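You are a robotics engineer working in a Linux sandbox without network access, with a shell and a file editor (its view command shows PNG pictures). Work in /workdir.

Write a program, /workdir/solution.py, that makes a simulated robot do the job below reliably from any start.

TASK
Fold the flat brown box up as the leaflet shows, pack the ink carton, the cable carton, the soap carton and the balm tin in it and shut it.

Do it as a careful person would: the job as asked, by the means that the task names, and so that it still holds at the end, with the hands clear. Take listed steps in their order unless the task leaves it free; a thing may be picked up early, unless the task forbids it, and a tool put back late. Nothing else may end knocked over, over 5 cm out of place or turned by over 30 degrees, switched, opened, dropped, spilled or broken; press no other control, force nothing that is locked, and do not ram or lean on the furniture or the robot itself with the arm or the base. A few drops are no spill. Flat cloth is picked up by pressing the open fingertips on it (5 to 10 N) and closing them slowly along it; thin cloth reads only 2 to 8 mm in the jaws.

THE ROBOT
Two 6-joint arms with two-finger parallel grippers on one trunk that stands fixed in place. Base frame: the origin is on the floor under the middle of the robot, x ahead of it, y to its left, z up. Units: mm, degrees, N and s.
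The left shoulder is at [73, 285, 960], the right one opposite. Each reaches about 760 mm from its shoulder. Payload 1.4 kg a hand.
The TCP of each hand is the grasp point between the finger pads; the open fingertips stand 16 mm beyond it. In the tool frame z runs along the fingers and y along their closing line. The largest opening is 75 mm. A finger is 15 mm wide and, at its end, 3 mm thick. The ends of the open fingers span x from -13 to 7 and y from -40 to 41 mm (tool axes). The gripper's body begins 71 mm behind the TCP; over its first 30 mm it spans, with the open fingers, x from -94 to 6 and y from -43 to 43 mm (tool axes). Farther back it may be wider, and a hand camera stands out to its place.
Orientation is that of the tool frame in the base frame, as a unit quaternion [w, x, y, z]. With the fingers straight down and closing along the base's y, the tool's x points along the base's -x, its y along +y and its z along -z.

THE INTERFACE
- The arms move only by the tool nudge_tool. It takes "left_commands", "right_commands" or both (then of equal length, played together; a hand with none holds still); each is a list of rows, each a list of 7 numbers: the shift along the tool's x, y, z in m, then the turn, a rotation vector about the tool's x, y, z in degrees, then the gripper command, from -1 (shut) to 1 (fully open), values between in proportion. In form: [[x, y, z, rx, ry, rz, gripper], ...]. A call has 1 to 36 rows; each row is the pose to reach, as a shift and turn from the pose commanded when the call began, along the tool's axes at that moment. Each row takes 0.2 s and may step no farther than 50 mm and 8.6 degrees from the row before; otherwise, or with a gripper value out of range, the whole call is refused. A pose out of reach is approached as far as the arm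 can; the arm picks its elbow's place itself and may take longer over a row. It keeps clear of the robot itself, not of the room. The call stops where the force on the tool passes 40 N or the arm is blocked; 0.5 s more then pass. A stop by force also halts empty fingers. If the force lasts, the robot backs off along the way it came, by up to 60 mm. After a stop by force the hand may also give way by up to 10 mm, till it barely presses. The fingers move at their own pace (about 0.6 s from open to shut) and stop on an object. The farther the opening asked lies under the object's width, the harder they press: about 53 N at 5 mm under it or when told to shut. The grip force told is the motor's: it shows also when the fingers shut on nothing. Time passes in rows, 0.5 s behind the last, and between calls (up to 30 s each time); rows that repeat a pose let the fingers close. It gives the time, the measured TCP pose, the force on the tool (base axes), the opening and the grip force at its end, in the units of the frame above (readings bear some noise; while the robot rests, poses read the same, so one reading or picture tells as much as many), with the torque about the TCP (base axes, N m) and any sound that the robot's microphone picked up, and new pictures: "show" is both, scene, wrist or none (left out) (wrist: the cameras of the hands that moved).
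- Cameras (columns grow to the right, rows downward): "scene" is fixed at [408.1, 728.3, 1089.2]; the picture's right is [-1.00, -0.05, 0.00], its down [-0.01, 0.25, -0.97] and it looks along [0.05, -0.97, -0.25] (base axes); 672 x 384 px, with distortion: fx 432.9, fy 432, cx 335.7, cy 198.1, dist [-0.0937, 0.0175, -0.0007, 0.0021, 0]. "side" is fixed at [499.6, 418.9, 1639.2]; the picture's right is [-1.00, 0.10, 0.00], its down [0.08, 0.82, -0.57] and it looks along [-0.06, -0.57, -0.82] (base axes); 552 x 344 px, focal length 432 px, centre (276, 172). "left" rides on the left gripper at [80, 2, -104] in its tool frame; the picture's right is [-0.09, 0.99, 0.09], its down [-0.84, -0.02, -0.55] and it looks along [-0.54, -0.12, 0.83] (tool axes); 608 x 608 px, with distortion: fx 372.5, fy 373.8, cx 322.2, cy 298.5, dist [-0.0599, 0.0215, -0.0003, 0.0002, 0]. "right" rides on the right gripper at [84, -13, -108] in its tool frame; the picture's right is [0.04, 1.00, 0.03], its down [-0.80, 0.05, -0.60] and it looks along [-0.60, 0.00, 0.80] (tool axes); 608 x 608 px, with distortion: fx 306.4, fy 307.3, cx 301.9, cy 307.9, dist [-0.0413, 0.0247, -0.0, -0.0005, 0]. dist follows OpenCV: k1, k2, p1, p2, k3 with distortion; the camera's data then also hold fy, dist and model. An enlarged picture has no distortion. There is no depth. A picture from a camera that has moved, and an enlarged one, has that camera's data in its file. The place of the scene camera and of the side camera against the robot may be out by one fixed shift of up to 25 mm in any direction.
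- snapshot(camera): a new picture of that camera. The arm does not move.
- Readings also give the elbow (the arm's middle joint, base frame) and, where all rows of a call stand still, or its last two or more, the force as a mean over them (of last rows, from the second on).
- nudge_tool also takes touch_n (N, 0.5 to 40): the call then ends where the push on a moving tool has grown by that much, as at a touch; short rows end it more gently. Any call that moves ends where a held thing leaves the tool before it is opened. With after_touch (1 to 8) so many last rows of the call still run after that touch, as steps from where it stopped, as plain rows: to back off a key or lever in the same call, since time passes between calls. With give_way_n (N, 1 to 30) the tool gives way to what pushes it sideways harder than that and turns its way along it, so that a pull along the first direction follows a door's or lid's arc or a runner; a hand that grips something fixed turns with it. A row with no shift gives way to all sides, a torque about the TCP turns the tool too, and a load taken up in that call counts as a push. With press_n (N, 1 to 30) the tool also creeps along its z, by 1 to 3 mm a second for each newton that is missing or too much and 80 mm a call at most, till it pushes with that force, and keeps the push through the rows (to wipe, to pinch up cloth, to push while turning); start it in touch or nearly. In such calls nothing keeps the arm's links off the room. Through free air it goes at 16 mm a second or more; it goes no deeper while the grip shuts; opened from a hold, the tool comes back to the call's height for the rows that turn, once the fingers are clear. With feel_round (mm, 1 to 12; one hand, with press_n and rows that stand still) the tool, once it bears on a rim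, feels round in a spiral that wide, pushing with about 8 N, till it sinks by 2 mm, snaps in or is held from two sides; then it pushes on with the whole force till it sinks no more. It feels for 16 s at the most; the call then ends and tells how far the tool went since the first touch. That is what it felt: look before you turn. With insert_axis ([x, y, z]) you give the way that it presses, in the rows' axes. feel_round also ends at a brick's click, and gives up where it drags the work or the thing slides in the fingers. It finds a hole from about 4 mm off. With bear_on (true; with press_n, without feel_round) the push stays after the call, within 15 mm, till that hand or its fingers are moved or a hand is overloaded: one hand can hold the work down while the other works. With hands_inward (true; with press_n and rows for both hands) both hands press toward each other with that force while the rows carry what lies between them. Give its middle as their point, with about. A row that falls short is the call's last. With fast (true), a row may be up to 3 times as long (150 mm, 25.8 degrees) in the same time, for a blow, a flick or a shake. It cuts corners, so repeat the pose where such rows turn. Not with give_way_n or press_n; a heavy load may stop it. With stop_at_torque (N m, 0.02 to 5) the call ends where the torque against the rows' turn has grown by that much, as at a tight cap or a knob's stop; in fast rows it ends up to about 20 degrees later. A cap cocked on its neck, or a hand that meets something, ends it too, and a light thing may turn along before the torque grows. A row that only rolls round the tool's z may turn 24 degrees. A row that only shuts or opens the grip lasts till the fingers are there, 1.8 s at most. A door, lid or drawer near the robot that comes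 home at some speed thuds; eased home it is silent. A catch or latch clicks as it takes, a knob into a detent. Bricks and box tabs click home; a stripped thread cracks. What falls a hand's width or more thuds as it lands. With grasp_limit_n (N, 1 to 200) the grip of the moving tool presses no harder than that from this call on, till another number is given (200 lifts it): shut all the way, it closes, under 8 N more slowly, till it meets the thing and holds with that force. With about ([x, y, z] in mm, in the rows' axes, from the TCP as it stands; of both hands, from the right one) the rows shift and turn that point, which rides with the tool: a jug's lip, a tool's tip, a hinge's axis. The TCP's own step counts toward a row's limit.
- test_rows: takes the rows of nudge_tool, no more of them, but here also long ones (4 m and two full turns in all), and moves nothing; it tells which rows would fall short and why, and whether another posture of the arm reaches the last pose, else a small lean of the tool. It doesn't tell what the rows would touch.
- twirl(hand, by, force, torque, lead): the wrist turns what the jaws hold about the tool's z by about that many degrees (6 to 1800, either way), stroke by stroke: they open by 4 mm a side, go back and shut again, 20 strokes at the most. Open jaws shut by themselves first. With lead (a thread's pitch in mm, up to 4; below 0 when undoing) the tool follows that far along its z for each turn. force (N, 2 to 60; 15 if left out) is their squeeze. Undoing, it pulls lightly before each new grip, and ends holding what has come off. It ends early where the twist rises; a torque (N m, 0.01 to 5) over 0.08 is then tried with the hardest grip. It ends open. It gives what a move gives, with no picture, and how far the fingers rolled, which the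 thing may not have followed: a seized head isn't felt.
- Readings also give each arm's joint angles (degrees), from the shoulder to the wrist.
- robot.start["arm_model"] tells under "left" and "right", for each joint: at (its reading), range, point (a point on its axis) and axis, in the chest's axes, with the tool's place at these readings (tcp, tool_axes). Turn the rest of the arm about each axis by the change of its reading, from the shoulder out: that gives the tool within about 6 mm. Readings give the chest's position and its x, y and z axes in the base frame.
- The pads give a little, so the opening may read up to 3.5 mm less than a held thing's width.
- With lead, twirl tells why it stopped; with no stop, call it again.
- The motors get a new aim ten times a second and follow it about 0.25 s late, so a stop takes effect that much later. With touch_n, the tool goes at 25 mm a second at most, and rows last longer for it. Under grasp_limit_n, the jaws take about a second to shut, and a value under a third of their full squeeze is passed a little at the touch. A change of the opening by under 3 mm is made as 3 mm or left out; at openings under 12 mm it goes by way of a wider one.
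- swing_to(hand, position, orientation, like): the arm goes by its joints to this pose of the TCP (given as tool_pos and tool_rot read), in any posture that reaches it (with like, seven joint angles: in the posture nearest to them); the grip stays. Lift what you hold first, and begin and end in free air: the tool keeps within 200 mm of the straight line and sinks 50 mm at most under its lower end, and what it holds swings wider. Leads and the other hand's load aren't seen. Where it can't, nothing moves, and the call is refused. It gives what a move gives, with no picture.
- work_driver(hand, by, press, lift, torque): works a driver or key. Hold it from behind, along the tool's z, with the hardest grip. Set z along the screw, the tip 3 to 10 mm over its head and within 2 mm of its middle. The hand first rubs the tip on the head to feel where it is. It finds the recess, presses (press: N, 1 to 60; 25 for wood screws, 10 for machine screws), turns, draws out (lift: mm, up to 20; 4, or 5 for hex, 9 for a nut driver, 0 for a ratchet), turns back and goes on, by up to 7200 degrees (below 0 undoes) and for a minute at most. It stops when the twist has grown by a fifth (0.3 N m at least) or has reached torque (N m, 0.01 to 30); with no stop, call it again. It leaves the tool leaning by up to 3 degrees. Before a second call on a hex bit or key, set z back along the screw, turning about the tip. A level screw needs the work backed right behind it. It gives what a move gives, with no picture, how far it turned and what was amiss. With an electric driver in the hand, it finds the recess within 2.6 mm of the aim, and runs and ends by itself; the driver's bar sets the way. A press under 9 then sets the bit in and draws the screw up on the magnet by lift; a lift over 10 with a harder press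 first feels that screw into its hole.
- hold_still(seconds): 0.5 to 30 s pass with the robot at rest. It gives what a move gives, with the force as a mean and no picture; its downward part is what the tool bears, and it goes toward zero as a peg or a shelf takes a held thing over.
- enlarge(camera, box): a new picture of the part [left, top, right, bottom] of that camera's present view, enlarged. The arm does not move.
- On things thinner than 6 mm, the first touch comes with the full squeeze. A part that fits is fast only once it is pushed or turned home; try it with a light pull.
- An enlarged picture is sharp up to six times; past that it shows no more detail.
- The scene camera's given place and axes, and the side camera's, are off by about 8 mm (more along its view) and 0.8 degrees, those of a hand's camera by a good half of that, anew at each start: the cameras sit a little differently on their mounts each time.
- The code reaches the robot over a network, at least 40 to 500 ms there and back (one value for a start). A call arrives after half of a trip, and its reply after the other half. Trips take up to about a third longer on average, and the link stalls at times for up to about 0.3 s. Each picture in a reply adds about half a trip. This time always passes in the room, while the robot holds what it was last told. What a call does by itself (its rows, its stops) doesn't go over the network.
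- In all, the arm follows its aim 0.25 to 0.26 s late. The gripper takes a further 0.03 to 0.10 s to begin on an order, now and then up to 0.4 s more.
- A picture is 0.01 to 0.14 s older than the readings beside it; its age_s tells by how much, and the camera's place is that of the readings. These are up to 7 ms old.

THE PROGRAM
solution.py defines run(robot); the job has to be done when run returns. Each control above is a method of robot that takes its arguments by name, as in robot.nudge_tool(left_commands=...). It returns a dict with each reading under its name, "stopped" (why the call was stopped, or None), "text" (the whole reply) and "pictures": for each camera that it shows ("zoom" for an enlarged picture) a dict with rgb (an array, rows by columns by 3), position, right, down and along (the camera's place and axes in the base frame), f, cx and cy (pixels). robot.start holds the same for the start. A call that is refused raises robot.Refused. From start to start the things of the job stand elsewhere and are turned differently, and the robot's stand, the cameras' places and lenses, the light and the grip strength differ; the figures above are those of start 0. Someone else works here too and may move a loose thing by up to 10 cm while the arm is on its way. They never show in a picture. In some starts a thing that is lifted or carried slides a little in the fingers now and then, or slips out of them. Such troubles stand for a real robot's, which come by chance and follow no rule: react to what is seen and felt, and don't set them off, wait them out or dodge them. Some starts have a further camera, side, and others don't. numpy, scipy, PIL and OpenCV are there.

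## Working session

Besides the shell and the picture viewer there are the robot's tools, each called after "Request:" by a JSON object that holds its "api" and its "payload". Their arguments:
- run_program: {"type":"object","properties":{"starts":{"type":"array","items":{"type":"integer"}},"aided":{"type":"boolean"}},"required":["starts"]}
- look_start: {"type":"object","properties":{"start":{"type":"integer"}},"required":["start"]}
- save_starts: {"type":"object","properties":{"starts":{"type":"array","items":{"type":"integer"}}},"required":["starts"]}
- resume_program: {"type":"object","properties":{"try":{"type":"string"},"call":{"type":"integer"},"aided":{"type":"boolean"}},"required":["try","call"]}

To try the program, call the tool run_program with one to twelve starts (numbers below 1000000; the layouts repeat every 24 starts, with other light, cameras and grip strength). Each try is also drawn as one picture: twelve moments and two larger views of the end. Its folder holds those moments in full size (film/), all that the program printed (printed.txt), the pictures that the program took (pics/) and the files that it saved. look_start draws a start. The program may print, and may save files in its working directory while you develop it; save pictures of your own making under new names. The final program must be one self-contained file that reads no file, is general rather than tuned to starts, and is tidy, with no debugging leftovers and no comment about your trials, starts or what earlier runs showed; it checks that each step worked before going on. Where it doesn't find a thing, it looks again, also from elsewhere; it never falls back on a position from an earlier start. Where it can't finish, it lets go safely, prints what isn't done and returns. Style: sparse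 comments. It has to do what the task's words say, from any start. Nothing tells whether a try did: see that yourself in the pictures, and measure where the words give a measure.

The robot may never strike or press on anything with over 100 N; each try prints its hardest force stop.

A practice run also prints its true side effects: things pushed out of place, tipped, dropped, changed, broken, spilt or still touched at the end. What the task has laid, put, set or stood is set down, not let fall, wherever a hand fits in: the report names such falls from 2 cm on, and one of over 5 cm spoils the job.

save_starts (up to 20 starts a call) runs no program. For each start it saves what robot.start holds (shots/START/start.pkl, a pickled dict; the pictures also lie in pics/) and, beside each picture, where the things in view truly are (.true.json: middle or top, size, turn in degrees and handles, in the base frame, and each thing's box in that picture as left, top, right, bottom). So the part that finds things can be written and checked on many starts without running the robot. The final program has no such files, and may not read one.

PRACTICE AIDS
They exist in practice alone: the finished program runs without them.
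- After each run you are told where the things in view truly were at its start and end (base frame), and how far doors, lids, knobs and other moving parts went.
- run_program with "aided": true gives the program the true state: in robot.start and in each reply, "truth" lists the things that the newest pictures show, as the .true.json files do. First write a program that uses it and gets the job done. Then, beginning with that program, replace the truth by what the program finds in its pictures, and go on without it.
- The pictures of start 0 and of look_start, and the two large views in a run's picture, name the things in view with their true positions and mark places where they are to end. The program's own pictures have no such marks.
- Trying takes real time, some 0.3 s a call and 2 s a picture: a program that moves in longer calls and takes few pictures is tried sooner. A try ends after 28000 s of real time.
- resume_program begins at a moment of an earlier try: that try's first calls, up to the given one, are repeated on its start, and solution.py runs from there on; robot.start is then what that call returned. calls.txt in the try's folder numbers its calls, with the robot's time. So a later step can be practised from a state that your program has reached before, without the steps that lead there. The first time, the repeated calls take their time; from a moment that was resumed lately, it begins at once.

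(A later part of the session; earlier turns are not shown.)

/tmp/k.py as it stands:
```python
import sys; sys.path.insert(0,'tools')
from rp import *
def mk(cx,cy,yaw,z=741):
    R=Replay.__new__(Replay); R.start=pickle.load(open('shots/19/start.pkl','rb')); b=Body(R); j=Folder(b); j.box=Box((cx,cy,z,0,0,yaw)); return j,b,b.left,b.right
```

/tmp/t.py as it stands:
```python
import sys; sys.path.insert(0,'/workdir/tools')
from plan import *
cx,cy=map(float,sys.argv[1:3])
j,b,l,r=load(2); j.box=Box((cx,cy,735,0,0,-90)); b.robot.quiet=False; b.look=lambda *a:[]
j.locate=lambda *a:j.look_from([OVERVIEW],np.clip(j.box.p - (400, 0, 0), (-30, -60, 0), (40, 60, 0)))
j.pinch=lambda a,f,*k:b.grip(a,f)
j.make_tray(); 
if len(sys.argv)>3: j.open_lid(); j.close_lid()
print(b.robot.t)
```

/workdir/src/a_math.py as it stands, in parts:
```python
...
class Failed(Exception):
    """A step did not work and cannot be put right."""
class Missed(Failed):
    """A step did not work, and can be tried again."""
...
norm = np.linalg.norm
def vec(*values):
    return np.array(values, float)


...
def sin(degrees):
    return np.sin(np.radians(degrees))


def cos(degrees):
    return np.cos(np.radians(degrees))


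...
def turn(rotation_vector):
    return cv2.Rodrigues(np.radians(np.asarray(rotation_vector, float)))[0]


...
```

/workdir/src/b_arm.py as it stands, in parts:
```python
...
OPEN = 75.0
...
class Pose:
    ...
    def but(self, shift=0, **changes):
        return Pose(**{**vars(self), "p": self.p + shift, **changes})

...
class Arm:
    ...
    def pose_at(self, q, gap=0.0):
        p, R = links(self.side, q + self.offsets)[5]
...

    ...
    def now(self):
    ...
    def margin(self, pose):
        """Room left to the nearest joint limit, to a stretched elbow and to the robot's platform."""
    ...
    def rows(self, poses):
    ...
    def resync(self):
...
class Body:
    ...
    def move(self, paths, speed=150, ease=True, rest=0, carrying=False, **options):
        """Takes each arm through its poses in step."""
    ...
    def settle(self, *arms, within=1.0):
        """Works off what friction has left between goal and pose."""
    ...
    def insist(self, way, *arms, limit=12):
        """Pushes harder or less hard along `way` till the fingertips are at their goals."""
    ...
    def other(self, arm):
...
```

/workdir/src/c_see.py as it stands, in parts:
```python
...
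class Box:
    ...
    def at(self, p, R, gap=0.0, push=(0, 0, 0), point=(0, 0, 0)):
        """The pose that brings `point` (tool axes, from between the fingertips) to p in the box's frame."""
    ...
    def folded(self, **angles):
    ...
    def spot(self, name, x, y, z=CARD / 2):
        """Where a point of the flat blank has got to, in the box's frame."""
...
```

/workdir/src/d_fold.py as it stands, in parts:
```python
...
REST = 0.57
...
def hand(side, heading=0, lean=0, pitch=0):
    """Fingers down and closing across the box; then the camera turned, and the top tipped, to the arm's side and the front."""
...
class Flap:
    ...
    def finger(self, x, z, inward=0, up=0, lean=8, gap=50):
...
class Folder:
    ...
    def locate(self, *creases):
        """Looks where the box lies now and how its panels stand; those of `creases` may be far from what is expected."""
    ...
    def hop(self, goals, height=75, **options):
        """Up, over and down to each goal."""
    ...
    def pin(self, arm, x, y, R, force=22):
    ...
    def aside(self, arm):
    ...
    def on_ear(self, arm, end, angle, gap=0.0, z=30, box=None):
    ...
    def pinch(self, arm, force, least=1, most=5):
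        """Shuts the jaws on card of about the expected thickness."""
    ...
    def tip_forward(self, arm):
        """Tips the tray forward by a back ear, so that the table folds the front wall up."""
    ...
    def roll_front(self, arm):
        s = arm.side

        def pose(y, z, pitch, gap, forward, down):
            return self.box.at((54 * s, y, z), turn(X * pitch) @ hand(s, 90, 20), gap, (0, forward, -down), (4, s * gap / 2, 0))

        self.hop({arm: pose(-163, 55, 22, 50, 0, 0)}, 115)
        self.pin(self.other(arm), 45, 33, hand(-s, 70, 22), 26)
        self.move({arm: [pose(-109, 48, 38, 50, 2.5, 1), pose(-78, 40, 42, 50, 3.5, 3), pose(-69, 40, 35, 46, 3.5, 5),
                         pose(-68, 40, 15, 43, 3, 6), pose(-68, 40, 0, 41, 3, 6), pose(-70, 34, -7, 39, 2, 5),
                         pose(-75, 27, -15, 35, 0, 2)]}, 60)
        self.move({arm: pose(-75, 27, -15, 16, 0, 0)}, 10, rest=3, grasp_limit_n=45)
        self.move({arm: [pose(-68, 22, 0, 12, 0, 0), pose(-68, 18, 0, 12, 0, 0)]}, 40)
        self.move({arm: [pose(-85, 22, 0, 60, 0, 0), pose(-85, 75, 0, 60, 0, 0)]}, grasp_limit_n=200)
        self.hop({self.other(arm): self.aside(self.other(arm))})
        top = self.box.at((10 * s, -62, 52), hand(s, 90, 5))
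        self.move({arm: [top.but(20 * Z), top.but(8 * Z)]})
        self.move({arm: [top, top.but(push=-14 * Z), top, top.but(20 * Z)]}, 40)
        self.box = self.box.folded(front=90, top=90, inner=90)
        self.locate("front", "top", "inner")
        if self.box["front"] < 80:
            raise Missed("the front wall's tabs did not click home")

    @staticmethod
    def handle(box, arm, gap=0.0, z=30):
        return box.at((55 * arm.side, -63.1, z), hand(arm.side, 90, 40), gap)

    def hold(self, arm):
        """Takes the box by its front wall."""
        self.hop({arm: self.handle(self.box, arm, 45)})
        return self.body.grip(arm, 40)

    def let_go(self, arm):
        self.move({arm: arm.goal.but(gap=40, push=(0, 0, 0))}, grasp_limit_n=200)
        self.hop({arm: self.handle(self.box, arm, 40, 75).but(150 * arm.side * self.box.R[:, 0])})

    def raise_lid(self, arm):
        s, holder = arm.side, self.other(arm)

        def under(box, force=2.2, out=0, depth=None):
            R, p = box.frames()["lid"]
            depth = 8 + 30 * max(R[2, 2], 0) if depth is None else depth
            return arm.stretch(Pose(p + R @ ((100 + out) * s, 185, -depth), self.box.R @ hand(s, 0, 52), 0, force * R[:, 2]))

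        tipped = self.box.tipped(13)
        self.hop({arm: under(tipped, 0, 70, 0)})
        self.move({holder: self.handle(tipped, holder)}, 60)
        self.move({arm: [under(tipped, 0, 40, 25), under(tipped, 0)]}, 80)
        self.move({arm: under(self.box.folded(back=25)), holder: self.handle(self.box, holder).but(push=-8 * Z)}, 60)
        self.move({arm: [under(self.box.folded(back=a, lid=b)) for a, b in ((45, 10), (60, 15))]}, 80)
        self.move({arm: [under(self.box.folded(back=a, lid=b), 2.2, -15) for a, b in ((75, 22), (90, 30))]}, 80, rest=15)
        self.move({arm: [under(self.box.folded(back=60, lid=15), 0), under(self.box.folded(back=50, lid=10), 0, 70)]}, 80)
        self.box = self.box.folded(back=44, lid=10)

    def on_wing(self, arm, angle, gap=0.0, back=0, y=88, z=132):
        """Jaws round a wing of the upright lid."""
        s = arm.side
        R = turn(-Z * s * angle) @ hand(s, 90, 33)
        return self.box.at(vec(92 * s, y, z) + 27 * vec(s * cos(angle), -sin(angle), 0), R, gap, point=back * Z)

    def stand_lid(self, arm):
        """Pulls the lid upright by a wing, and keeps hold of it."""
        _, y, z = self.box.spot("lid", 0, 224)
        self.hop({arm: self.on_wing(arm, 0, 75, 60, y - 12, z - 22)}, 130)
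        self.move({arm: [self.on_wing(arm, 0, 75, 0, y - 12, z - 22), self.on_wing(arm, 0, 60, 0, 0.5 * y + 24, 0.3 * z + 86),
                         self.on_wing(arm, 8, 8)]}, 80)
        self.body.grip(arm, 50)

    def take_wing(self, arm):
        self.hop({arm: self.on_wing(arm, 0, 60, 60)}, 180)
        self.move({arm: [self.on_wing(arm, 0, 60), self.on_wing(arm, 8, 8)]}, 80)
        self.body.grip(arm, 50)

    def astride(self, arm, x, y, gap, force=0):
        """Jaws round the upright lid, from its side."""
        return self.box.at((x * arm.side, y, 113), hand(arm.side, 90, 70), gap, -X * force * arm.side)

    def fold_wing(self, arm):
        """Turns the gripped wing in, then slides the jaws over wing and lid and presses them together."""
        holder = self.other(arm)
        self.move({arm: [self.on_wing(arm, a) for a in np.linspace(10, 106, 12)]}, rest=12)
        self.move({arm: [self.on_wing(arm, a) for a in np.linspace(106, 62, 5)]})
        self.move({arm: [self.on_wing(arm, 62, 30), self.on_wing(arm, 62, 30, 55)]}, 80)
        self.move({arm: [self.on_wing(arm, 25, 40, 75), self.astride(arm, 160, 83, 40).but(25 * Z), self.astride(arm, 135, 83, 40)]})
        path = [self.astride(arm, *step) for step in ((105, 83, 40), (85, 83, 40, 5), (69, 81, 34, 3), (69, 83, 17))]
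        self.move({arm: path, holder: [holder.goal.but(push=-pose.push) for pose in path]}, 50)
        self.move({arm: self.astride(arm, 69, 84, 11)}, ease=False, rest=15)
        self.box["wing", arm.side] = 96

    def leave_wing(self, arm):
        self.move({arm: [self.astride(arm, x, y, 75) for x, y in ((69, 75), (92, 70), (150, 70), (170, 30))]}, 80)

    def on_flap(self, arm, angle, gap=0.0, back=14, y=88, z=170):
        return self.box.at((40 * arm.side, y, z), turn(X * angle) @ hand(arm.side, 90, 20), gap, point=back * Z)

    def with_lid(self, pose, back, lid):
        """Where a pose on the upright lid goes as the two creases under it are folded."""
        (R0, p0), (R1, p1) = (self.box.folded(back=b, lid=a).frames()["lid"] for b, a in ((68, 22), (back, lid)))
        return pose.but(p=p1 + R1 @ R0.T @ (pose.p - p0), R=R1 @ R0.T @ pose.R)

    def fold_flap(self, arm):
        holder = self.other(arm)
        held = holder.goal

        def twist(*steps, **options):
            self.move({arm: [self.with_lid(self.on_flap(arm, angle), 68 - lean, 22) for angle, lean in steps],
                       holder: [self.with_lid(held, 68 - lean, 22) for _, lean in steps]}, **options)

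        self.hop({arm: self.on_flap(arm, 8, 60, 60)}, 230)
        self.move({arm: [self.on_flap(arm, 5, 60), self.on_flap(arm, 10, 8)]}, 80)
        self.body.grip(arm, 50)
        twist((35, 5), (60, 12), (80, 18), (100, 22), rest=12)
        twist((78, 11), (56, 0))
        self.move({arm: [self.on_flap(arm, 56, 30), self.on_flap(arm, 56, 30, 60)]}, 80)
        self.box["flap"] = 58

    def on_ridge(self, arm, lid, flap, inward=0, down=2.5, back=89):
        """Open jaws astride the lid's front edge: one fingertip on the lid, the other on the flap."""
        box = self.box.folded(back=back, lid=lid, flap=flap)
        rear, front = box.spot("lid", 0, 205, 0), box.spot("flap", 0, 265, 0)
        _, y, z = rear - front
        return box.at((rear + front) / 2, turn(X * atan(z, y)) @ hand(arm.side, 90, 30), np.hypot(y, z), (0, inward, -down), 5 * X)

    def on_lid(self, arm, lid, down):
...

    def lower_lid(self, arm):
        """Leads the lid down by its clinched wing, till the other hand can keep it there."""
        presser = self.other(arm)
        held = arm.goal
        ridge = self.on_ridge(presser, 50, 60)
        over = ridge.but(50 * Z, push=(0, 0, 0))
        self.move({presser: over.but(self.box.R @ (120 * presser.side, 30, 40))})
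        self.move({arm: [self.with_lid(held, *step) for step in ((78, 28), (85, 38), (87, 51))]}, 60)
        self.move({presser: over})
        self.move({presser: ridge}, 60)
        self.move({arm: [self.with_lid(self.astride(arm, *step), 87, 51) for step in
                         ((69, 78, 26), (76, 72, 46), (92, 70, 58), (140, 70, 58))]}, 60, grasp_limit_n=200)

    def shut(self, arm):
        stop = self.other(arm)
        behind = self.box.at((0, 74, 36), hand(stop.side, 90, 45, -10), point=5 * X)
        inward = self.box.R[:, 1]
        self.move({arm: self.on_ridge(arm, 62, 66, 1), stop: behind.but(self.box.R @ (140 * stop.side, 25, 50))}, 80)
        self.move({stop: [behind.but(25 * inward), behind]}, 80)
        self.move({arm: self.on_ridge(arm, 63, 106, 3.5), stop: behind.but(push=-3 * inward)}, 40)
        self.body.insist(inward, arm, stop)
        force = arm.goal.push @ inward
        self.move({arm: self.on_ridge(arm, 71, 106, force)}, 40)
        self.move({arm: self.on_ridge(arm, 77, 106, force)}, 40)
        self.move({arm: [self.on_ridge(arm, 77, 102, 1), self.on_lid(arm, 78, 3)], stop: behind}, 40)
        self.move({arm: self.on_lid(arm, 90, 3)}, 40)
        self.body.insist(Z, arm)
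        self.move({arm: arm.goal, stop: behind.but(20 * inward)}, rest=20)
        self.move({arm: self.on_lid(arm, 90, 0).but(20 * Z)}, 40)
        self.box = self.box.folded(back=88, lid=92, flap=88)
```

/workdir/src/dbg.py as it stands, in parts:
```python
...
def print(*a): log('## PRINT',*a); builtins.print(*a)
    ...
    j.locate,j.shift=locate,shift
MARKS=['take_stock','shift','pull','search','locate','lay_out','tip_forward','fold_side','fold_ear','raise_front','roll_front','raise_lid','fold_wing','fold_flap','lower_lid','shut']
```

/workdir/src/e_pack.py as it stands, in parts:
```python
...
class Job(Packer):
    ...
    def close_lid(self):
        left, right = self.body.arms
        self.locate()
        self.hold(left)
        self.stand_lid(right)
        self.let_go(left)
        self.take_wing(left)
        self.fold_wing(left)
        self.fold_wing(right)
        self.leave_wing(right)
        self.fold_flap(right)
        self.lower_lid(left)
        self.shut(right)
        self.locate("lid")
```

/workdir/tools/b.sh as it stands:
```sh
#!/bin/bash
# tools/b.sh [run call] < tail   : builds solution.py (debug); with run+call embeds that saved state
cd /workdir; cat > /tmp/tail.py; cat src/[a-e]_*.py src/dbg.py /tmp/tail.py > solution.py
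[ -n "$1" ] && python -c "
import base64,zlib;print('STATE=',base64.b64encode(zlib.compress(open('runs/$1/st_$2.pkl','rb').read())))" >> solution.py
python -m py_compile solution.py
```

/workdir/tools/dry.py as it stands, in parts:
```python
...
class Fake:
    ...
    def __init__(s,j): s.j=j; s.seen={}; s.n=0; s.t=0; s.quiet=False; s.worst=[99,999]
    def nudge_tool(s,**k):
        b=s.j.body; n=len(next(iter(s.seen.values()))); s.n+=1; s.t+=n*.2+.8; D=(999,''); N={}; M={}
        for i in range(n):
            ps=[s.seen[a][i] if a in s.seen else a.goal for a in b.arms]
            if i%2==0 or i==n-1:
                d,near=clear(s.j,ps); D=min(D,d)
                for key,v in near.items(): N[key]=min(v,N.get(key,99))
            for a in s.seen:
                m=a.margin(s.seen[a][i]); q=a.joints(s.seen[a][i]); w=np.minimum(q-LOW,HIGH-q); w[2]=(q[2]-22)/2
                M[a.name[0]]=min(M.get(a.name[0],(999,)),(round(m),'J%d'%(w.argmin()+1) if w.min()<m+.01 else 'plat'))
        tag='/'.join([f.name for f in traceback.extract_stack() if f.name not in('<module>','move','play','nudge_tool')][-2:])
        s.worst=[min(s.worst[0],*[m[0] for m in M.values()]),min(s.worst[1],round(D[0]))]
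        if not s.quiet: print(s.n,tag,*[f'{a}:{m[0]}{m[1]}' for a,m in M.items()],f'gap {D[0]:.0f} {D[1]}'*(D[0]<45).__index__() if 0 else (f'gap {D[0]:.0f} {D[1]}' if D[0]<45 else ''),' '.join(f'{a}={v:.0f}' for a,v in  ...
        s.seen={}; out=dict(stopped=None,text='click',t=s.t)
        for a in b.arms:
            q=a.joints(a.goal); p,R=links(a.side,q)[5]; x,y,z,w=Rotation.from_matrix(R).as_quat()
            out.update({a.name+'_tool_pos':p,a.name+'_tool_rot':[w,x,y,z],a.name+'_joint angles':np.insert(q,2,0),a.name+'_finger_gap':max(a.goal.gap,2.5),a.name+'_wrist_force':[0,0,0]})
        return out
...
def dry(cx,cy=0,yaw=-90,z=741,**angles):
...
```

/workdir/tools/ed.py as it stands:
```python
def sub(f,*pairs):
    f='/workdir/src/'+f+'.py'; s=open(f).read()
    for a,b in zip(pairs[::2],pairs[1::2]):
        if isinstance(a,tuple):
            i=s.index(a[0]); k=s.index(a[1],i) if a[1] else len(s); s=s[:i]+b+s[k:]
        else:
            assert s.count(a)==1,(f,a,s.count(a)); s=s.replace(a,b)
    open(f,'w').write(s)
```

```bash
cd /workdir && cat > /tmp/e.py <<'E'
import sys; sys.path.insert(0,'/workdir/tools')
from dry import *
def ear(j,arm,end,angle,flip,tilt):
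    s=arm.side; out=vec(-s*sin(angle),end*cos(angle),0)
    R=np.c_[-out,np.cross(Z,out),-Z]@turn(-Y*tilt)@turn(Z*180*flip)
    return j.box.at(vec(96.5*s,63.3*end,30)+36*out,R,0,point=(-10*(1-flip),0,0))
for cx,cy in((390,0),(430,0),(410,35),(410,-35)):
    j,b,l,r=dry(cx,cy,-90,S=89)
    for flip,tilt in((0,8),(0,-10),(0,20),(0,30),(1,8),(1,-8),(1,-20)):
        ok=[a for a in range(20,175,2) if r.margin(ear(j,r,1,a,flip,tilt))>1]
        p=ear(j,r,1,90,flip,tilt)
        print(cx,cy,flip,tilt,ok[:1],ok[-1:],len(ok),(j.box.R.T@p.R[:,2]).round(2))
E
python /tmp/e.py; grep -E 'fold_ear|tip_forward' runs/052_start5/out.txt | cut -c1-170 | tail -32
```

```text
390 0 0 8 [20] [148] 65 [-0.1  0.  -1. ]
390 0 0 -10 [72] [154] 42 [ 0.2 -0.  -1. ]
390 0 0 20 [20] [142] 62 [-0.3  0.  -0.9]
390 0 0 30 [20] [138] 60 [-0.5  0.  -0.9]
390 0 1 8 [88] [174] 44 [-0.1  0.  -1. ]
390 0 1 -8 [94] [174] 41 [ 0.1 -0.  -1. ]
390 0 1 -20 [100] [174] 38 [ 0.3 -0.  -0.9]
430 0 0 8 [20] [146] 64 [-0.1  0.  -1. ]
430 0 0 -10 [94] [152] 30 [ 0.2 -0.  -1. ]
430 0 0 20 [20] [140] 61 [-0.3  0.  -0.9]
430 0 0 30 [20] [136] 59 [-0.5  0.  -0.9]
430 0 1 8 [86] [174] 45 [-0.1  0.  -1. ]
430 0 1 -8 [92] [174] 42 [ 0.1 -0.  -1. ]
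430 0 1 -20 [96] [174] 40 [ 0.3 -0.  -0.9]
410 35 0 8 [20] [150] 66 [-0.1  0.  -1. ]
410 35 0 -10 [98] [156] 30 [ 0.2 -0.  -1. ]
410 35 0 20 [20] [146] 64 [-0.3  0.  -0.9]
410 35 0 30 [20] [140] 61 [-0.5  0.  -0.9]
410 35 1 8 [90] [174] 43 [-0.1  0.  -1. ]
410 35 1 -8 [96] [174] 40 [ 0.1 -0.  -1. ]
410 35 1 -20 [102] [174] 37 [ 0.3 -0.  -0.9]
410 -35 0 8 [20] [144] 63 [-0.1  0.  -1. ]
410 -35 0 -10 [70] [150] 41 [ 0.2 -0.  -1. ]
410 -35 0 20 [20] [138] 60 [-0.3  0.  -0.9]
410 -35 0 30 [20] [132] 57 [-0.5  0.  -0.9]
410 -35 1 8 [82] [174] 47 [-0.1  0.  -1. ]
410 -35 1 -8 [88] [174] 44 [ 0.1 -0.  -1. ]
410 -35 1 -20 [94] [174] 41 [ 0.3 -0.  -0.9]
140 fold_ear/hop L -189,-2,90 d 1,-2,0 f 0,0,2 g0 | 405,-13,746,-93,0 SL88 SR88 eFL86 eFR-36 eBL-35 eBR-36
## 144 309s fold_ear(left,-1) | 406,-14,746,-93,0 SL88 SR88 eFL86 eFR-36 eBL-35 eBR-36
146 fold_ear/pin L -27,0,-1 d -2,0,-4 f -1,1,-10 g0 | 406,-14,746,-93,0 SL88 SR88 eFL86 eFR-36 eBL-35 eBR-36
147 fold_ear/hop R 112,-70,34 d 0,0,-1 f 0,0,3 g74 | 406,-14,746,-93,0 SL88 SR88 eFL86 eFR-36 eBL-35 eBR-36
148 attempt/fold_ear R 82,-83,29 d 0,2,0 f 0,0,1 g8 | 406,-14,746,-93,0 SL88 SR95 eFL86 eFR24 eBL-35 eBR-36
150 attempt/fold_ear R 85,-38,29 d -2,1,1 f 0,0,-3 g3 | 406,-14,746,-93,0 SL88 SR89 eFL86 eFR152 eBL-35 eBR-36
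151 attempt/fold_ear R 85,-38,29 d -2,1,1 f 0,0,-3 g3 | 406,-14,746,-93,0 SL88 SR89 eFL86 eFR152 eBL-35 eBR-36
152 attempt/fold_ear R 70,-61,29 d -1,2,0 f 0,0,-1 g2 | 406,-14,746,-93,0 SL88 SR91 eFL86 eFR90 eBL-35 eBR-36
153 attempt/fold_ear R 72,-64,68 d 1,0,0 f 0,0,-2 g25 | 406,-14,746,-93,0 SL88 SR88 eFL86 eFR88 eBL-35 eBR-36
154 fold_ear/hop R 189,-2,89 d -1,-2,-1 f 1,1,4 g0 | 406,-14,746,-93,0 SL88 SR88 eFL86 eFR88 eBL-35 eBR-36
## 158 353s fold_ear(right,-1) | 407,-13,746,-93,0 SL88 SR88 eFL86 eFR88 eBL-35 eBR-36
160 fold_ear/pin R 42,-23,0 d 4,-3,-3 f 1,0,-12 g0 | 407,-13,746,-93,0 SL88 SR88 eFL86 eFR88 eBL-35 eBR-36
161 fold_ear/hop L -113,70,35 d 0,0,0 f 0,0,2 g75 | 407,-13,746,-93,0 SL88 SR88 eFL86 eFR88 eBL-35
162 attempt/fold_ear L -85,84,30 d -4,-1,1 f 1,0,-1 g9 | 407,-13,746,-93,0 SL92 SR88 eFL86 eFR88 eBL23
164 attempt/fold_ear L -83,49,30 d -1,7,1 f 0,-1,0 g2 | 407,-13,746,-93,0 SL89 SR88 eFL86 eFR88 eBL141 eBR-36
165 attempt/fold_ear L -74,66,30 d -3,2,1 f 1,0,-1 g2 | 407,-13,746,-93,0 SL89 SR88 eFL86 eFR88 eBL90
166 attempt/fold_ear L -74,64,68 d -4,1,0 f 1,0,0 g26 | 407,-13,746,-93,0 SL88 SR88 eFL86 eFR88 eBL80 eBR-36
167 fold_ear/hop L -189,1,89 d 1,1,-1 f 0,0,0 g0 | 407,-13,746,-93,0 SL88 SR88 eFL86 eFR88 eBL80 eBR-36
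## 171 391s fold_ear(left,1) | 406,-14,746,-93,0 SL88 SR88 eFL86 eFR88 eBL80 eBR-36
173 fold_ear/pin L -42,-25,0 d -4,-5,-3 f -2,0,-8 g0 | 406,-14,746,-93,0 SL88 SR88 eFL86 eFR88 eBL80 eBR-36
174 fold_ear/hop R 113,70,35 d 0,1,0 f 0,0,1 g75 | 406,-14,746,-93,0 SL88 SR88 eFL86 eFR88 eBL80 eBR-36
175 attempt/fold_ear R 85,84,29 d 3,0,0 f -1,0,-1 g8 | 406,-14,746,-93,0 SL88 SR92 eFL86 eFR88 eBL80 eBR27
177 attempt/fold_ear R 87,45,30 d 3,5,1 f -1,-1,3 g3 | 405,-15,746,-94,0 SL88 SR89 eFL86 eFR88 eBL80 eBR144
178 attempt/fold_ear R 75,64,29 d 5,0,1 f -1,0,-1 g2 | 405,-15,746,-94,0 SL88 SR90 eFL86 eFR88 eBL80 eBR90
179 attempt/fold_ear R 73,64,68 d 3,1,0 f -1,0,-1 g26 | 405,-15,746,-94,0 SL88 SR89 eFL86 eFR88 eBL80 eBR82
180 fold_ear/hop R 189,0,89 d -1,0,-1 f 1,0,4 g0 | 405,-15,746,-94,0 SL88 SR89 eFL86 eFR88 eBL80 eBR82
## 184 429s fold_ear(right,1) | 404,-13,746,-94,0 SL88 SR89 eFL86 eFR88 eBL80 eBR82
185 tip_forward/hop L -191,-1,91 d -1,-1,1 f 0,0,-2 g0 R 71,64,24 d 1,0,0 f 0,0,3 g38 | 404,-13,746,-94,0 SL88 SR89 eFL86 eFR88 eBL80 eBR82
187 attempt/tip_forward R 73,-18,113 d 3,-7,-9 f 0,3,-2 g3 | 364,-9,795,-97,48 SL88 SR86 eFR87 eBL80 eBR94 F48
188 attempt/tip_forward R 69,64,24 d -1,-1,0 f 0,0,1 g2 | 406,-10,746,-97,0 SL88 SR89 eFL85 eFR87 eBL80 eBR91 F23
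189 attempt/tip_forward R 70,63,72 d 0,-2,-1 f 0,0,1 g25 | 406,-9,746,-97,0 SL88 SR89 eFL85 eFR87 eBL80 eBR82 F23
## 193 457s tip_forward(right) | 406,-9,746,-97,0 SL88 SR89 eFL85 eFR87 eBL80 eBR82 F23
```

```bash
cd /workdir && mkdir -p old && cp -r src old/src_ctx6 && cat > /tmp/p.py <<'E'
import sys; sys.path.insert(0,'/workdir/tools')
from ed import sub
sub('b_arm',
'''        self.q = self.goal = self.commanded = None
''','''        self.q = self.goal = self.commanded = None
        self.adrift = False
''',
('    def resync(self):','class Body:'),
'''    def resync(self, reading):
        self.commanded = reading
        self.goal = self.pose_at(self.q, self.goal.gap if self.goal else self.gap)
        self.lead = np.zeros(6)


''',
'''            arm.resync()

    def take''','''            arm.resync(arm.reading)

    def take''',
'''            self.take(self.robot.nudge_tool(''','''            still = {arm: arm.reading for arm in self.arms if all(norm(pose.p - arm.goal.p) < 1 for pose in rows.get(arm, []))}
            self.take(self.robot.nudge_tool(''',
'''                    arm.resync()
            if carrying or stops > 4 or "left the tool" not in stop:
                raise Failed(stop)
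''','''                    arm.resync(still.get(arm, arm.reading))
                    arm.adrift = True
            if carrying or stops > 4 or "left the tool" not in stop:
                raise Missed(stop)

    def anchor(self, arm):
        """After a stop the commanded pose is only roughly known; a swing in free air makes it exact again."""
        if arm.adrift:
            p, R = arm.commanded
            x, y, z, w = Rotation.from_matrix(R).as_quat().tolist()
            with contextlib.suppress(self.robot.Refused):
                self.take(self.robot.swing_to(hand=arm.name, position=p.tolist(), orientation=[w, x, y, z],
                                              like=np.insert(arm.q, 2, 0).tolist()))
                arm.adrift = False
''',
'''for arm, goal in goals.items()}, 200, **options)
''','''for arm, goal in goals.items()}, 200, **options)
''',
'''        """Goes to each goal by turning the joints evenly."""
''','''        """Goes to each goal by turning the joints evenly."""
        for arm in goals:
            self.anchor(arm)
''',
'raise Failed(f"the {arm.name} hand cannot','raise Missed(f"the {arm.name} hand cannot',
'raise Failed(f"the {self.name} hand cannot','raise Missed(f"the {self.name} hand cannot',
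('    def settle(','    def insist('),'')
sub('a_math','import functools','import contextlib\nimport functools')
sub('c_see','''    def towards(self, other, t):''','''    def on_lid(self, p, R, gap=0.0, push=(0, 0, 0), point=(0, 0, 0)):
        """As `at`, but from the lid's crease, in axes that are the box's while the lid is upright."""
        tip = turn(X * (self["back"] + self["lid"] - 90))
        return self.at(self.spot("lid", 0, 116.8) + tip @ p, tip @ R, gap, tip @ push, point)

    def towards(self, other, t):''')
sub('d_fold',
('    def on_ear(','    def pinch('),
'''    def on_ear(self, arm, end, angle, gap=0.0, z=30, box=None, spin=0):
        s = arm.side
        out = vec(-s * sin(angle), end * cos(angle), 0)
        R = np.c_[-out, np.cross(Z, out), -Z] @ turn(-Y * 8) @ turn(Z * spin)
        return (box or self.box).at(vec(96.5 * s, 63.3 * end, z) + (44 if spin else 26) * out, R, gap)

''',
('    def fold_ear(','    def tip_forward('),
'''    def twist_ear(self, arm, end, start, **how):
        pose = functools.partial(self.on_ear, arm, end, **how)
        top = max(a for a in range(120, 159, 2) if a == 120 or arm.margin(pose(a)) > 1)
        self.pinch(arm, 25)
        self.move({arm: [pose(a) for a in np.linspace(start, top, 9)]}, rest=15)
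        self.move({arm: [pose(a) for a in np.linspace(top, 90, 5)]})
        self.move({arm: [pose(90, 25), pose(90, 25, 70)]}, 80, grasp_limit_n=200)
        self.box["ear", arm.side, end] = REST * top

    def fold_ear(self, arm, end):
        """One finger sweeps the ear in from where it is splayed; then the jaws turn it well past square, in two grips if need be."""
        s, pose = arm.side, functools.partial(self.on_ear, arm, end)
        self.pin(self.other(arm), *((38, -20, hand(-s, 0, 19, 12)) if end > 0 else (25, 0, hand(-s, 10, 20, -12))), 15)
        if self.box["ear", s, end] < 60:
            outside = pose(35).p + self.box.R @ (31 * s, -15 * end, 6)
            start = next((a for a in range(35, 55, 2) if arm.margin(pose(a).but(p=outside)) > 1.5), 55)
            self.hop({arm: pose(start, OPEN).but(p=outside)})
            if arm.now.p[2] > arm.goal.p[2] + 6:
                raise Missed("a finger came down on the card's edge")
            self.move({arm: [pose(start, 32).but(self.box.R @ (11 * s, -4 * end, 6)), pose(start, 8)]}, 60)
            self.twist_ear(arm, end, start)
        if self.box["ear", s, end] < 88:
            self.hop({arm: pose(96, 45, spin=180)})
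            self.twist_ear(arm, end, 96, spin=180)
        self.hop({arm: self.aside(arm)})
        self.locate()

''',
'''        self.move({arm: [pose(tip, 4) for tip in (0, 18, 36, 55)]}, 60, rest=10)
        self.move({arm: [pose(tip) for tip in (36, 18, 0)]}, 60)
''','''        most = max(tip for tip in range(50, 69, 3) if tip == 50 or arm.margin(pose(tip)) > 4)
        self.move({arm: [pose(tip, 4) for tip in np.linspace(0, most, 5)]}, 60, rest=10)
        self.move({arm: [pose(tip) for tip in np.linspace(most, 0, 5)]}, 60)
''',
'''        self.hop({arm: flap.finger(-y - 58, z - 18, lean=20)}, 130)
''','''        entries = [flap.finger(-y - 58, z - 18, lean=lean) for lean in (20, 15, 10, 5)]
        self.hop({arm: max(entries, key=lambda pose: min(arm.margin(pose), 5))}, 130)
''',
('        self.hop({arm: pose(-163, 55','        self.box = self.box.folded(front=90'),
'''        presser, wide = self.other(arm), 14 * (self.box["top"] + self.box["inner"] > 90)
        self.hop({arm: pose(-163, 55, 22, 50 + wide, 0, 0)}, 115)
        self.pin(presser, 45, 33, hand(-s, 70, 22), 26)
        self.move({arm: [pose(-109, 48, 38, 50 + wide, 2.5, 1), pose(-78, 40, 42, 50 + wide, 3.5, 3),
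                         pose(-69, 40, 35, 46 + wide, 3.5, 5), pose(-68, 40, 15, 43, 3, 6), pose(-68, 40, 0, 41, 3, 6),
                         pose(-70, 34, -7, 39, 2, 5), pose(-75, 27, -15, 35, 0, 2)]}, 60)
        self.move({arm: pose(-75, 27, -15, 16, 0, 0)}, 10, rest=3, grasp_limit_n=45)
        self.move({arm: pose(-68, 22, 0, 14, 0, 0)}, 40)
        self.move({arm: pose(-68, 20, 0, 9.5, 0, 0)}, ease=False, rest=3)
        top = self.box.at((-50 * s, -61, 53), hand(-s, 0, 22))
        self.hop({presser: top.but(12 * Z)})
        for force in (20, 32):
            self.move({presser: [top, top.but(push=-force * Z)], arm: [arm.goal, pose(-68, 18, 0, 9.5, 0, 0)]}, 40)
            if "click" in self.body.reply["text"]:
                break
        self.move({arm: [pose(-85, 22, 0, 50, 0, 0), pose(-85, 75, 0, 50, 0, 0)]}, grasp_limit_n=200)
''')
E
python /tmp/p.py; sed -n '/def on_ear/,/def pinch/p' old/src_ctx6/d_fold.py; grep -n "settle" src/[a-e]_*.py
```

```text
    def on_ear(self, arm, end, angle, gap=0.0, z=30, box=None):
        s = arm.side
        out = vec(-s * sin(angle), end * cos(angle), 0)
        R = np.c_[-out, np.cross(Z, out), -Z] @ turn(-Y * 8)
        return (box or self.box).at(vec(96.5 * s, 63.3 * end, z) + 36 * out, R, gap, point=(-10, 0, 0))

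    def pinch(self, arm, force, least=1, most=5):
```

```bash
cd /workdir && cat > /tmp/p.py <<'E'
import sys; sys.path.insert(0,'/workdir/tools')
from ed import sub
sub('d_fold',
'''        self.box = self.box.folded(front=90, top=90, inner=90)
''','''        self.move({presser: [top, top.but(25 * Z)]}, 60)
        self.box = self.box.folded(front=90, top=90, inner=90)
''',
('    def on_wing(','    def on_ridge('),
'''    @staticmethod
    def on_wing(box, arm, angle, gap=0.0, back=0):
        s = arm.side
        return box.on_lid((s * (92 + 27 * cos(angle)), -27 * sin(angle), 84), turn(-Z * s * angle) @ hand(s, 90, 33),
                          gap, point=back * Z)

    def bend_lid(self, arms, *steps, **options):
        """Leads the lid through (back, lid) angles by the wings that `arms` hold."""
        boxes = [self.box.folded(back=back, lid=lid) for back, lid in steps]
        self.move({arm: [self.on_wing(box, arm, box["wing", arm.side]) for box in boxes] for arm in arms}, 80, **options)
        self.box = boxes[-1]

    def stand_lid(self, arm):
        """Pulls the lid upright by a wing, and keeps hold of it."""
        _, y, z = self.box.spot("lid", 0, 224)
        self.box = self.box.folded(back=68, lid=22)
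        self.box["wing", arm.side] = 4
        last = self.on_wing(self.box, arm, 4, 8)
        first = last.but(self.box.R @ (0, y - 96, z - 154), gap=OPEN)
        self.hop({arm: first.but(-60 * first.R[:, 2])}, 130)
        self.move({arm: [first, first.towards(last, 0.6).but(gap=60), last]}, 80)
        self.pinch(arm, 50)

    def take_wing(self, arm):
        angle = self.box["wing", arm.side]
        self.hop({arm: self.on_wing(self.box, arm, angle, 50, 60)}, 200)
        self.move({arm: [self.on_wing(self.box, arm, angle, gap) for gap in (50, 8)]}, 80)
        self.pinch(arm, 50)

    def fold_flap(self, arm):
        """Turns the flap over, while the other hand leans the lid back to make room."""
        holder, box = self.other(arm), self.box

        def pose(angle, gap=0.0, back=14, lean=0):
            return box.folded(back=box["back"] - lean).on_lid((40 * arm.side, 0, 122), turn(X * angle) @ hand(arm.side, 90, 20),
                                                              gap, point=back * Z)

        def twist(*steps, **options):
            self.move({arm: [pose(angle, lean=lean) for angle, lean in steps],
                       holder: [self.on_wing(box.folded(back=box["back"] - lean), holder, box["wing", holder.side])
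                                for _, lean in steps]}, **options)

        self.hop({arm: pose(8, 60, 60)}, 230)
        self.move({arm: [pose(5, 60), pose(10, 8)]}, 80)
        self.pinch(arm, 50)
        twist((35, 5), (60, 12), (80, 18), (100, 22), rest=12)
        twist((78, 11), (56, 0))
        self.move({arm: [pose(56, 30), pose(56, 30, 60)]}, 80)
        self.box["flap"] = 56

    def fold_wing(self, arm):
        pose = functools.partial(self.on_wing, self.box, arm)
        self.move({arm: [pose(a) for a in np.linspace(self.box["wing", arm.side], 114, 12)]}, rest=12)
        self.move({arm: [pose(a) for a in np.linspace(114, 62, 5)]})
        self.box["wing", arm.side] = 62

    def leave_wings(self):
        self.move({arm: [self.on_wing(self.box, arm, 62, 30, back) for back in (0, 55)] for arm in self.body.arms}, 80,
                  grasp_limit_n=200)

    @staticmethod
    def astride(box, arm, wing, swing, force=0, room=0, out=0):
        """From the side: one fingertip on the wing, the other behind the lid."""
        s, depth = arm.side, 28 * sin(wing)
        gap = (depth + 1.5 + room) / cos(swing)
        return box.on_lid((s * (93.5 + 28 * cos(wing) + out), -depth, 84), turn(Z * s * swing) @ hand(s, 90, 60), gap,
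                          -s * force * X, (0, s * gap / 2, 0))

    def lower_lid(self):
        """Both hands press the wings in and lead the lid down till they are between the side walls."""
        arms = self.body.arms
        self.hop({arm: self.astride(self.box, arm, 62, 15, 0, 22, 35) for arm in arms}, 170)
        self.move({arm: [self.astride(self.box, arm, *step) for step in
                         ((62, 15, 0, 22), (70, 15, 2, 8), (90, 15, 3, 3), (108, 15, 3))] for arm in arms}, 50)
        self.body.insist(self.box.R[:, 0], *arms)
        for steps in (((70, 40, 18), (88, 37, 22)), ((89, 50, 26), (89, 63, 30))):
            self.move({arm: [self.astride(self.box.folded(back=back, lid=lid), arm, 108, swing).but(push=arm.goal.push)
                             for back, lid, swing in steps] for arm in arms}, 50)
            self.body.insist(self.box.R[:, 1], *arms)
        self.box = self.box.folded(back=89, lid=63)
        self.move({arm: self.astride(self.box, arm, 76, 42) for arm in arms}, 40)
        self.box["wing", -1] = self.box["wing", 1] = 87

''',
('    def lower_lid(self, arm)','    def shut('),'',
'''        self.move({arm: self.on_ridge(arm, 62, 66, 1), stop: behind.but(self.box.R @ (140 * stop.side, 25, 50))}, 80)
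''','''        ridge = self.on_ridge(arm, 65, 58, 0)
        self.move({arm: [arm.goal.but(-35 * arm.goal.R[:, 2]), ridge.but(self.box.R @ (110 * arm.side, -10, 45), push=(0, 0, 0)),
                         ridge.but(self.box.R @ (0, -15, 25), push=(0, 0, 0))]})
        self.move({arm: ridge}, 60)
        self.move({stop: [stop.goal.but(-45 * stop.goal.R[:, 2]), behind.but(self.box.R @ (140 * stop.side, 25, 50))]}, 80)
''')
sub('e_pack',('        self.take_wing(left)','        self.locate("lid")'),
'''        self.fold_flap(left)
        self.take_wing(left)
        self.bend_lid((left, right), (62, 50), (55, 80), rest=12)
        self.bend_lid((left, right), (52, 62), (50, 45))
        self.fold_wing(left)
        self.fold_wing(right)
        self.leave_wings()
        self.locate("lid")
        self.lower_lid()
        self.shut(right)
''')
sub('dbg',"'lower_lid',","'lower_lid','leave_wings',")
E
python /tmp/p.py; tools/b.sh < tools/full.txt; sed -i 's/^    def nudge_tool(s,\*\*k):/    def swing_to(s,**k): raise s.Refused\n&/' tools/dry.py; python /tmp/t.py 400 0 1 2>&1 | grep -v look_from | sed -n '40,200p' | cut -c1-150
```

```text
46 fold_ear/twist_ear r:41J3 gap 24 body-body Rf:SR=3
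47 fold_ear/twist_ear r:42J3 gap 33 body-body 
48 fold_ear/hop r:38J3 gap 37 fore-j5 
51 pin/hop r:43J3  
52 fold_ear/pin r:45J3  
53 fold_ear/hop l:25J3  
54 attempt/fold_ear l:20J3  Lf:eBL=0
55 <lambda>/grip l:20J3  
56 fold_ear/twist_ear l:2J6 gap 11 body-body Lf:SL=4
57 fold_ear/twist_ear l:8J6 gap 11 fA-body Lf:SL=6
58 fold_ear/twist_ear l:23J3 gap 13 fB-body 
59 fold_ear/hop l:10J6 gap 1 cam-j5 Lf:SL=0
60 <lambda>/grip l:10J6 gap 3 cam-j5 Lf:SL=0 Lf:eBL=0
61 fold_ear/twist_ear l:16J6 gap 2 cam-j5 Lf:SL=0 Lf:eBL=0
62 fold_ear/twist_ear l:4J6 gap 2 cam-j5 Lf:SL=0 Lf:eBL=0
63 fold_ear/twist_ear l:4J6 gap 3 cam-j5 Lf:SL=1 Lf:eBL=4
64 fold_ear/hop l:10J6 gap 10 cam-j5 
67 pin/hop l:43J3  
68 fold_ear/pin l:45J3  
69 fold_ear/hop r:25J3  
70 attempt/fold_ear r:20J3  Rf:eBR=0
71 <lambda>/grip r:20J3  
72 fold_ear/twist_ear r:2J6 gap 11 body-body Rf:SR=4
73 fold_ear/twist_ear r:8J6 gap 11 body-fB Rf:SR=6
74 fold_ear/twist_ear r:23J3 gap 13 body-fA 
75 fold_ear/hop r:10J6 gap 1 j5-cam Rf:SR=0
76 <lambda>/grip r:10J6 gap 3 j5-cam Rf:SR=0 Rf:eBR=0
77 fold_ear/twist_ear r:16J6 gap 2 j5-cam Rf:SR=0 Rf:eBR=0
78 fold_ear/twist_ear r:4J6 gap 2 j5-cam Rf:SR=0 Rf:eBR=0
79 fold_ear/twist_ear r:4J6 gap 3 j5-cam Rf:SR=1 Rf:eBR=4
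80 fold_ear/hop r:10J6 gap 10 j5-cam 
83 tip_forward/hop r:22J3 l:38J3  
84 <lambda>/grip r:25J3  Rf:eBR=0
85 attempt/tip_forward r:25J3  Rf:eBR=0
86 attempt/tip_forward r:25J3  Rf:eBR=0
87 attempt/tip_forward r:22J3  
90 raise_front/hop r:14plat  
91 pin/hop l:30J3  
92 raise_front/pin l:32J3  
93 attempt/raise_front r:18plat  Rf:I=1
94 attempt/raise_front r:42plat gap 18 body-fB 
95 attempt/raise_front r:47J3 gap 20 body-fB 
98 roll_front/hop r:24plat  
99 pin/hop l:30J3  
100 roll_front/pin l:32J3  
101 attempt/roll_front r:26plat gap 4 body-body Rf:I=0 Rf:F=6 Rf:T=0 Rf:eFR=3
102 attempt/roll_front r:38J3 gap 6 body-body Rf:I=0 Rf:eFR=4
103 attempt/roll_front r:41J3 gap 17 j5-j5 Rf:I=0 Rf:eFR=3 Rb:I=4
104 attempt/roll_front r:47J3 gap 32 motor-j5 Rf:I=0 Rb:I=2 Rf:eFR=3
105 roll_front/hop l:30J3 gap 4 body-j5 Rf:I=0 Rb:I=2 Rf:eFR=3
106 attempt/roll_front l:44J3 r:47J3 gap 31 body-body Rf:I=0 Rb:I=0 Rf:eFR=3 Lf:eFL=4
107 attempt/roll_front r:44J3 gap 25 body-fB Lf:eFL=4 Rf:F=4 Rf:I=0 Rb:I=3
108 attempt/roll_front l:43J3 gap 25 body-fB Lf:eFL=4 Rf:I=0
111 hold/hop l:40J5  
112 hold/grip l:46plat  Lf:F=0 Lf:T=0 Lf:I=0 Lf:eFL=0
113 open_lid l:33plat  Lf:T=0 Lf:I=0 Lf:F=0 Lf:eFL=0
114 raise_lid/hop r:14J3  Lf:F=0 Lf:T=0 Lf:I=0 Lf:eFL=0
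115 open_lid/raise_lid l:21plat  Lf:F=0 Lf:T=0 Lf:I=0 Lf:eFL=0
116 open_lid/raise_lid r:14J3  Lf:F=0 Lf:T=0 Lf:I=4 Lf:eFL=0
117 open_lid/raise_lid r:14J3 l:23plat  Lf:F=0 Lf:T=0 Lf:I=0 Lf:eFL=0
118 open_lid/raise_lid r:16J3  Lf:F=0 Lf:T=0 Lf:I=0 Lf:eFL=0
119 open_lid/raise_lid r:32J3  Lf:F=0 Lf:T=0 Lf:I=0 Lf:eFL=0
120 open_lid/raise_lid r:21J3  Lf:F=0 Lf:T=0 Lf:I=0 Lf:eFL=0
121 open_lid/let_go l:33plat  Lf:F=2 Lf:T=3 Lf:I=2 Lf:eFL=5
122 let_go/hop l:31plat  
126 hold/hop l:33plat  
127 hold/grip l:33plat  Lf:F=0 Lf:T=0 Lf:I=0 Lf:eFL=0
128 stand_lid/hop r:27J3  Lf:F=0 Lf:T=0 Lf:I=0 Lf:eFL=0
129 close_lid/stand_lid r:27J3  Lf:F=0 Lf:T=0 Lf:I=0 Lf:eFL=0 Rf:L=2 Rf:fl=0 Rf:wR=0
130 <lambda>/grip r:39J3  Lf:F=0 Lf:T=0 Lf:I=0 Lf:eFL=0 Rf:L=8 Rf:wR=0
131 close_lid/let_go l:33plat  Lf:F=4 Lf:T=5 Lf:I=4 Lf:eFL=7 Rf:L=8 Rf:wR=0
132 let_go/hop l:31plat  Rf:L=8 Rf:wR=0
133 fold_flap/hop l:19J4  Rf:L=8 Rf:wR=0
134 close_lid/fold_flap l:27J3  Rf:L=8 Rf:wR=0 Lf:fl=0
135 <lambda>/grip l:31J3  Lf:fl=0 Rf:L=8 Rf:wR=0
Traceback (most recent call last):
  File "/tmp/t.py", line 8, in <module>
    if len(sys.argv)>3: j.open_lid(); j.close_lid()
                                      ~~~~~~~~~~~^^
  File "<string>", line 1617, in close_lid
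  File "<string>", line 1266, in fold_flap
  File "<string>", line 1259, in twist
  File "<string>", line 269, in move
rp.Missed: the right hand cannot reach [ 476. -119.  851.]
```

```bash
cd /workdir && cat > /tmp/e.py <<'E'
import sys; sys.path.insert(0,'/workdir/tools')
from dry import *
def wing(box,arm,angle,lean):
    s=arm.side
    return box.on_lid((s * (92 + 27 * cos(angle)), -27 * sin(angle), 84), turn(-Z * s * angle) @ hand(s, 90, lean))
def flap(box,arm,angle): return box.on_lid((40 * arm.side, 0, 122), turn(X * angle) @ hand(arm.side, 90, 20),0,point=14*Z)
for cx,cy in((335,0),(370,0),(350,25),(350,-25)):
    j,b,l,r=dry(cx,cy,-90,S=89); B=j.box
    print(cx,cy,'flap100 by lean-back',[round(r.margin(flap(B.folded(back=68-k,lid=22),r,100))) for k in(0,6,12,18,22,28)])
    for lean in(33,45,55,65):
        print('  ',lean,'back',[round(r.margin(wing(B.folded(back=68-k,lid=22),r,4,lean))) for k in(0,12,18,22,28)],'fwd',round(r.margin(wing(B.folded(back=55,lid=80),r,4,lean))),'twist',[round(r.margin(wing(B.folded(back=50,lid=45),r,a,lean))) for a in(0,62,90,106,114,122)])
E
python /tmp/e.py
```

```text
335 0 flap100 by lean-back [-32, -18, -4, 10, 18, 31]
   33 back [40, 25, 13, 3, -99] fwd 13 twist [41, 49, 49, 46, 43, 40]
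   45 back [43, 32, 22, 14, -2] fwd 10 twist [44, 35, 43, 46, 43, 40]
   55 back [35, 33, 29, 22, 9] fwd 10 twist [35, 24, 34, 36, 32, 30]
   65 back [25, 23, 23, 23, 19] fwd 12 twist [24, 16, 26, 27, 22, 19]
370 0 flap100 by lean-back [-26, -13, 0, 13, 22, 34]
   33 back [34, 17, 0, -99, -99] fwd 20 twist [36, 48, 46, 42, 40, 37]
   45 back [38, 25, 13, 1, -99] fwd 18 twist [38, 42, 48, 47, 44, 40]
   55 back [35, 28, 21, 12, -99] fwd 18 twist [35, 31, 39, 39, 34, 31]
   65 back [25, 23, 23, 20, 8] fwd 20 twist [24, 23, 31, 30, 24, 20]
350 25 flap100 by lean-back [-25, -12, 1, 14, 23, 35]
   33 back [37, 23, 9, -5, -99] fwd 19 twist [38, 49, 46, 42, 39, 36]
   45 back [41, 29, 21, 12, -99] fwd 15 twist [41, 41, 50, 46, 42, 38]
   55 back [36, 32, 26, 21, 8] fwd 15 twist [36, 30, 41, 36, 32, 30]
   65 back [26, 24, 23, 23, 19] fwd 16 twist [25, 22, 33, 27, 22, 19]
350 -25 flap100 by lean-back [-34, -20, -6, 8, 17, 29]
   33 back [38, 20, 7, -4, -99] fwd 14 twist [40, 49, 50, 47, 44, 42]
   45 back [41, 27, 15, 6, -99] fwd 12 twist [40, 35, 41, 49, 44, 41]
   55 back [34, 31, 21, 13, -2] fwd 13 twist [34, 25, 32, 39, 34, 31]
   65 back [24, 23, 23, 19, 7] fwd 16 twist [23, 16, 24, 31, 24, 20]
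```

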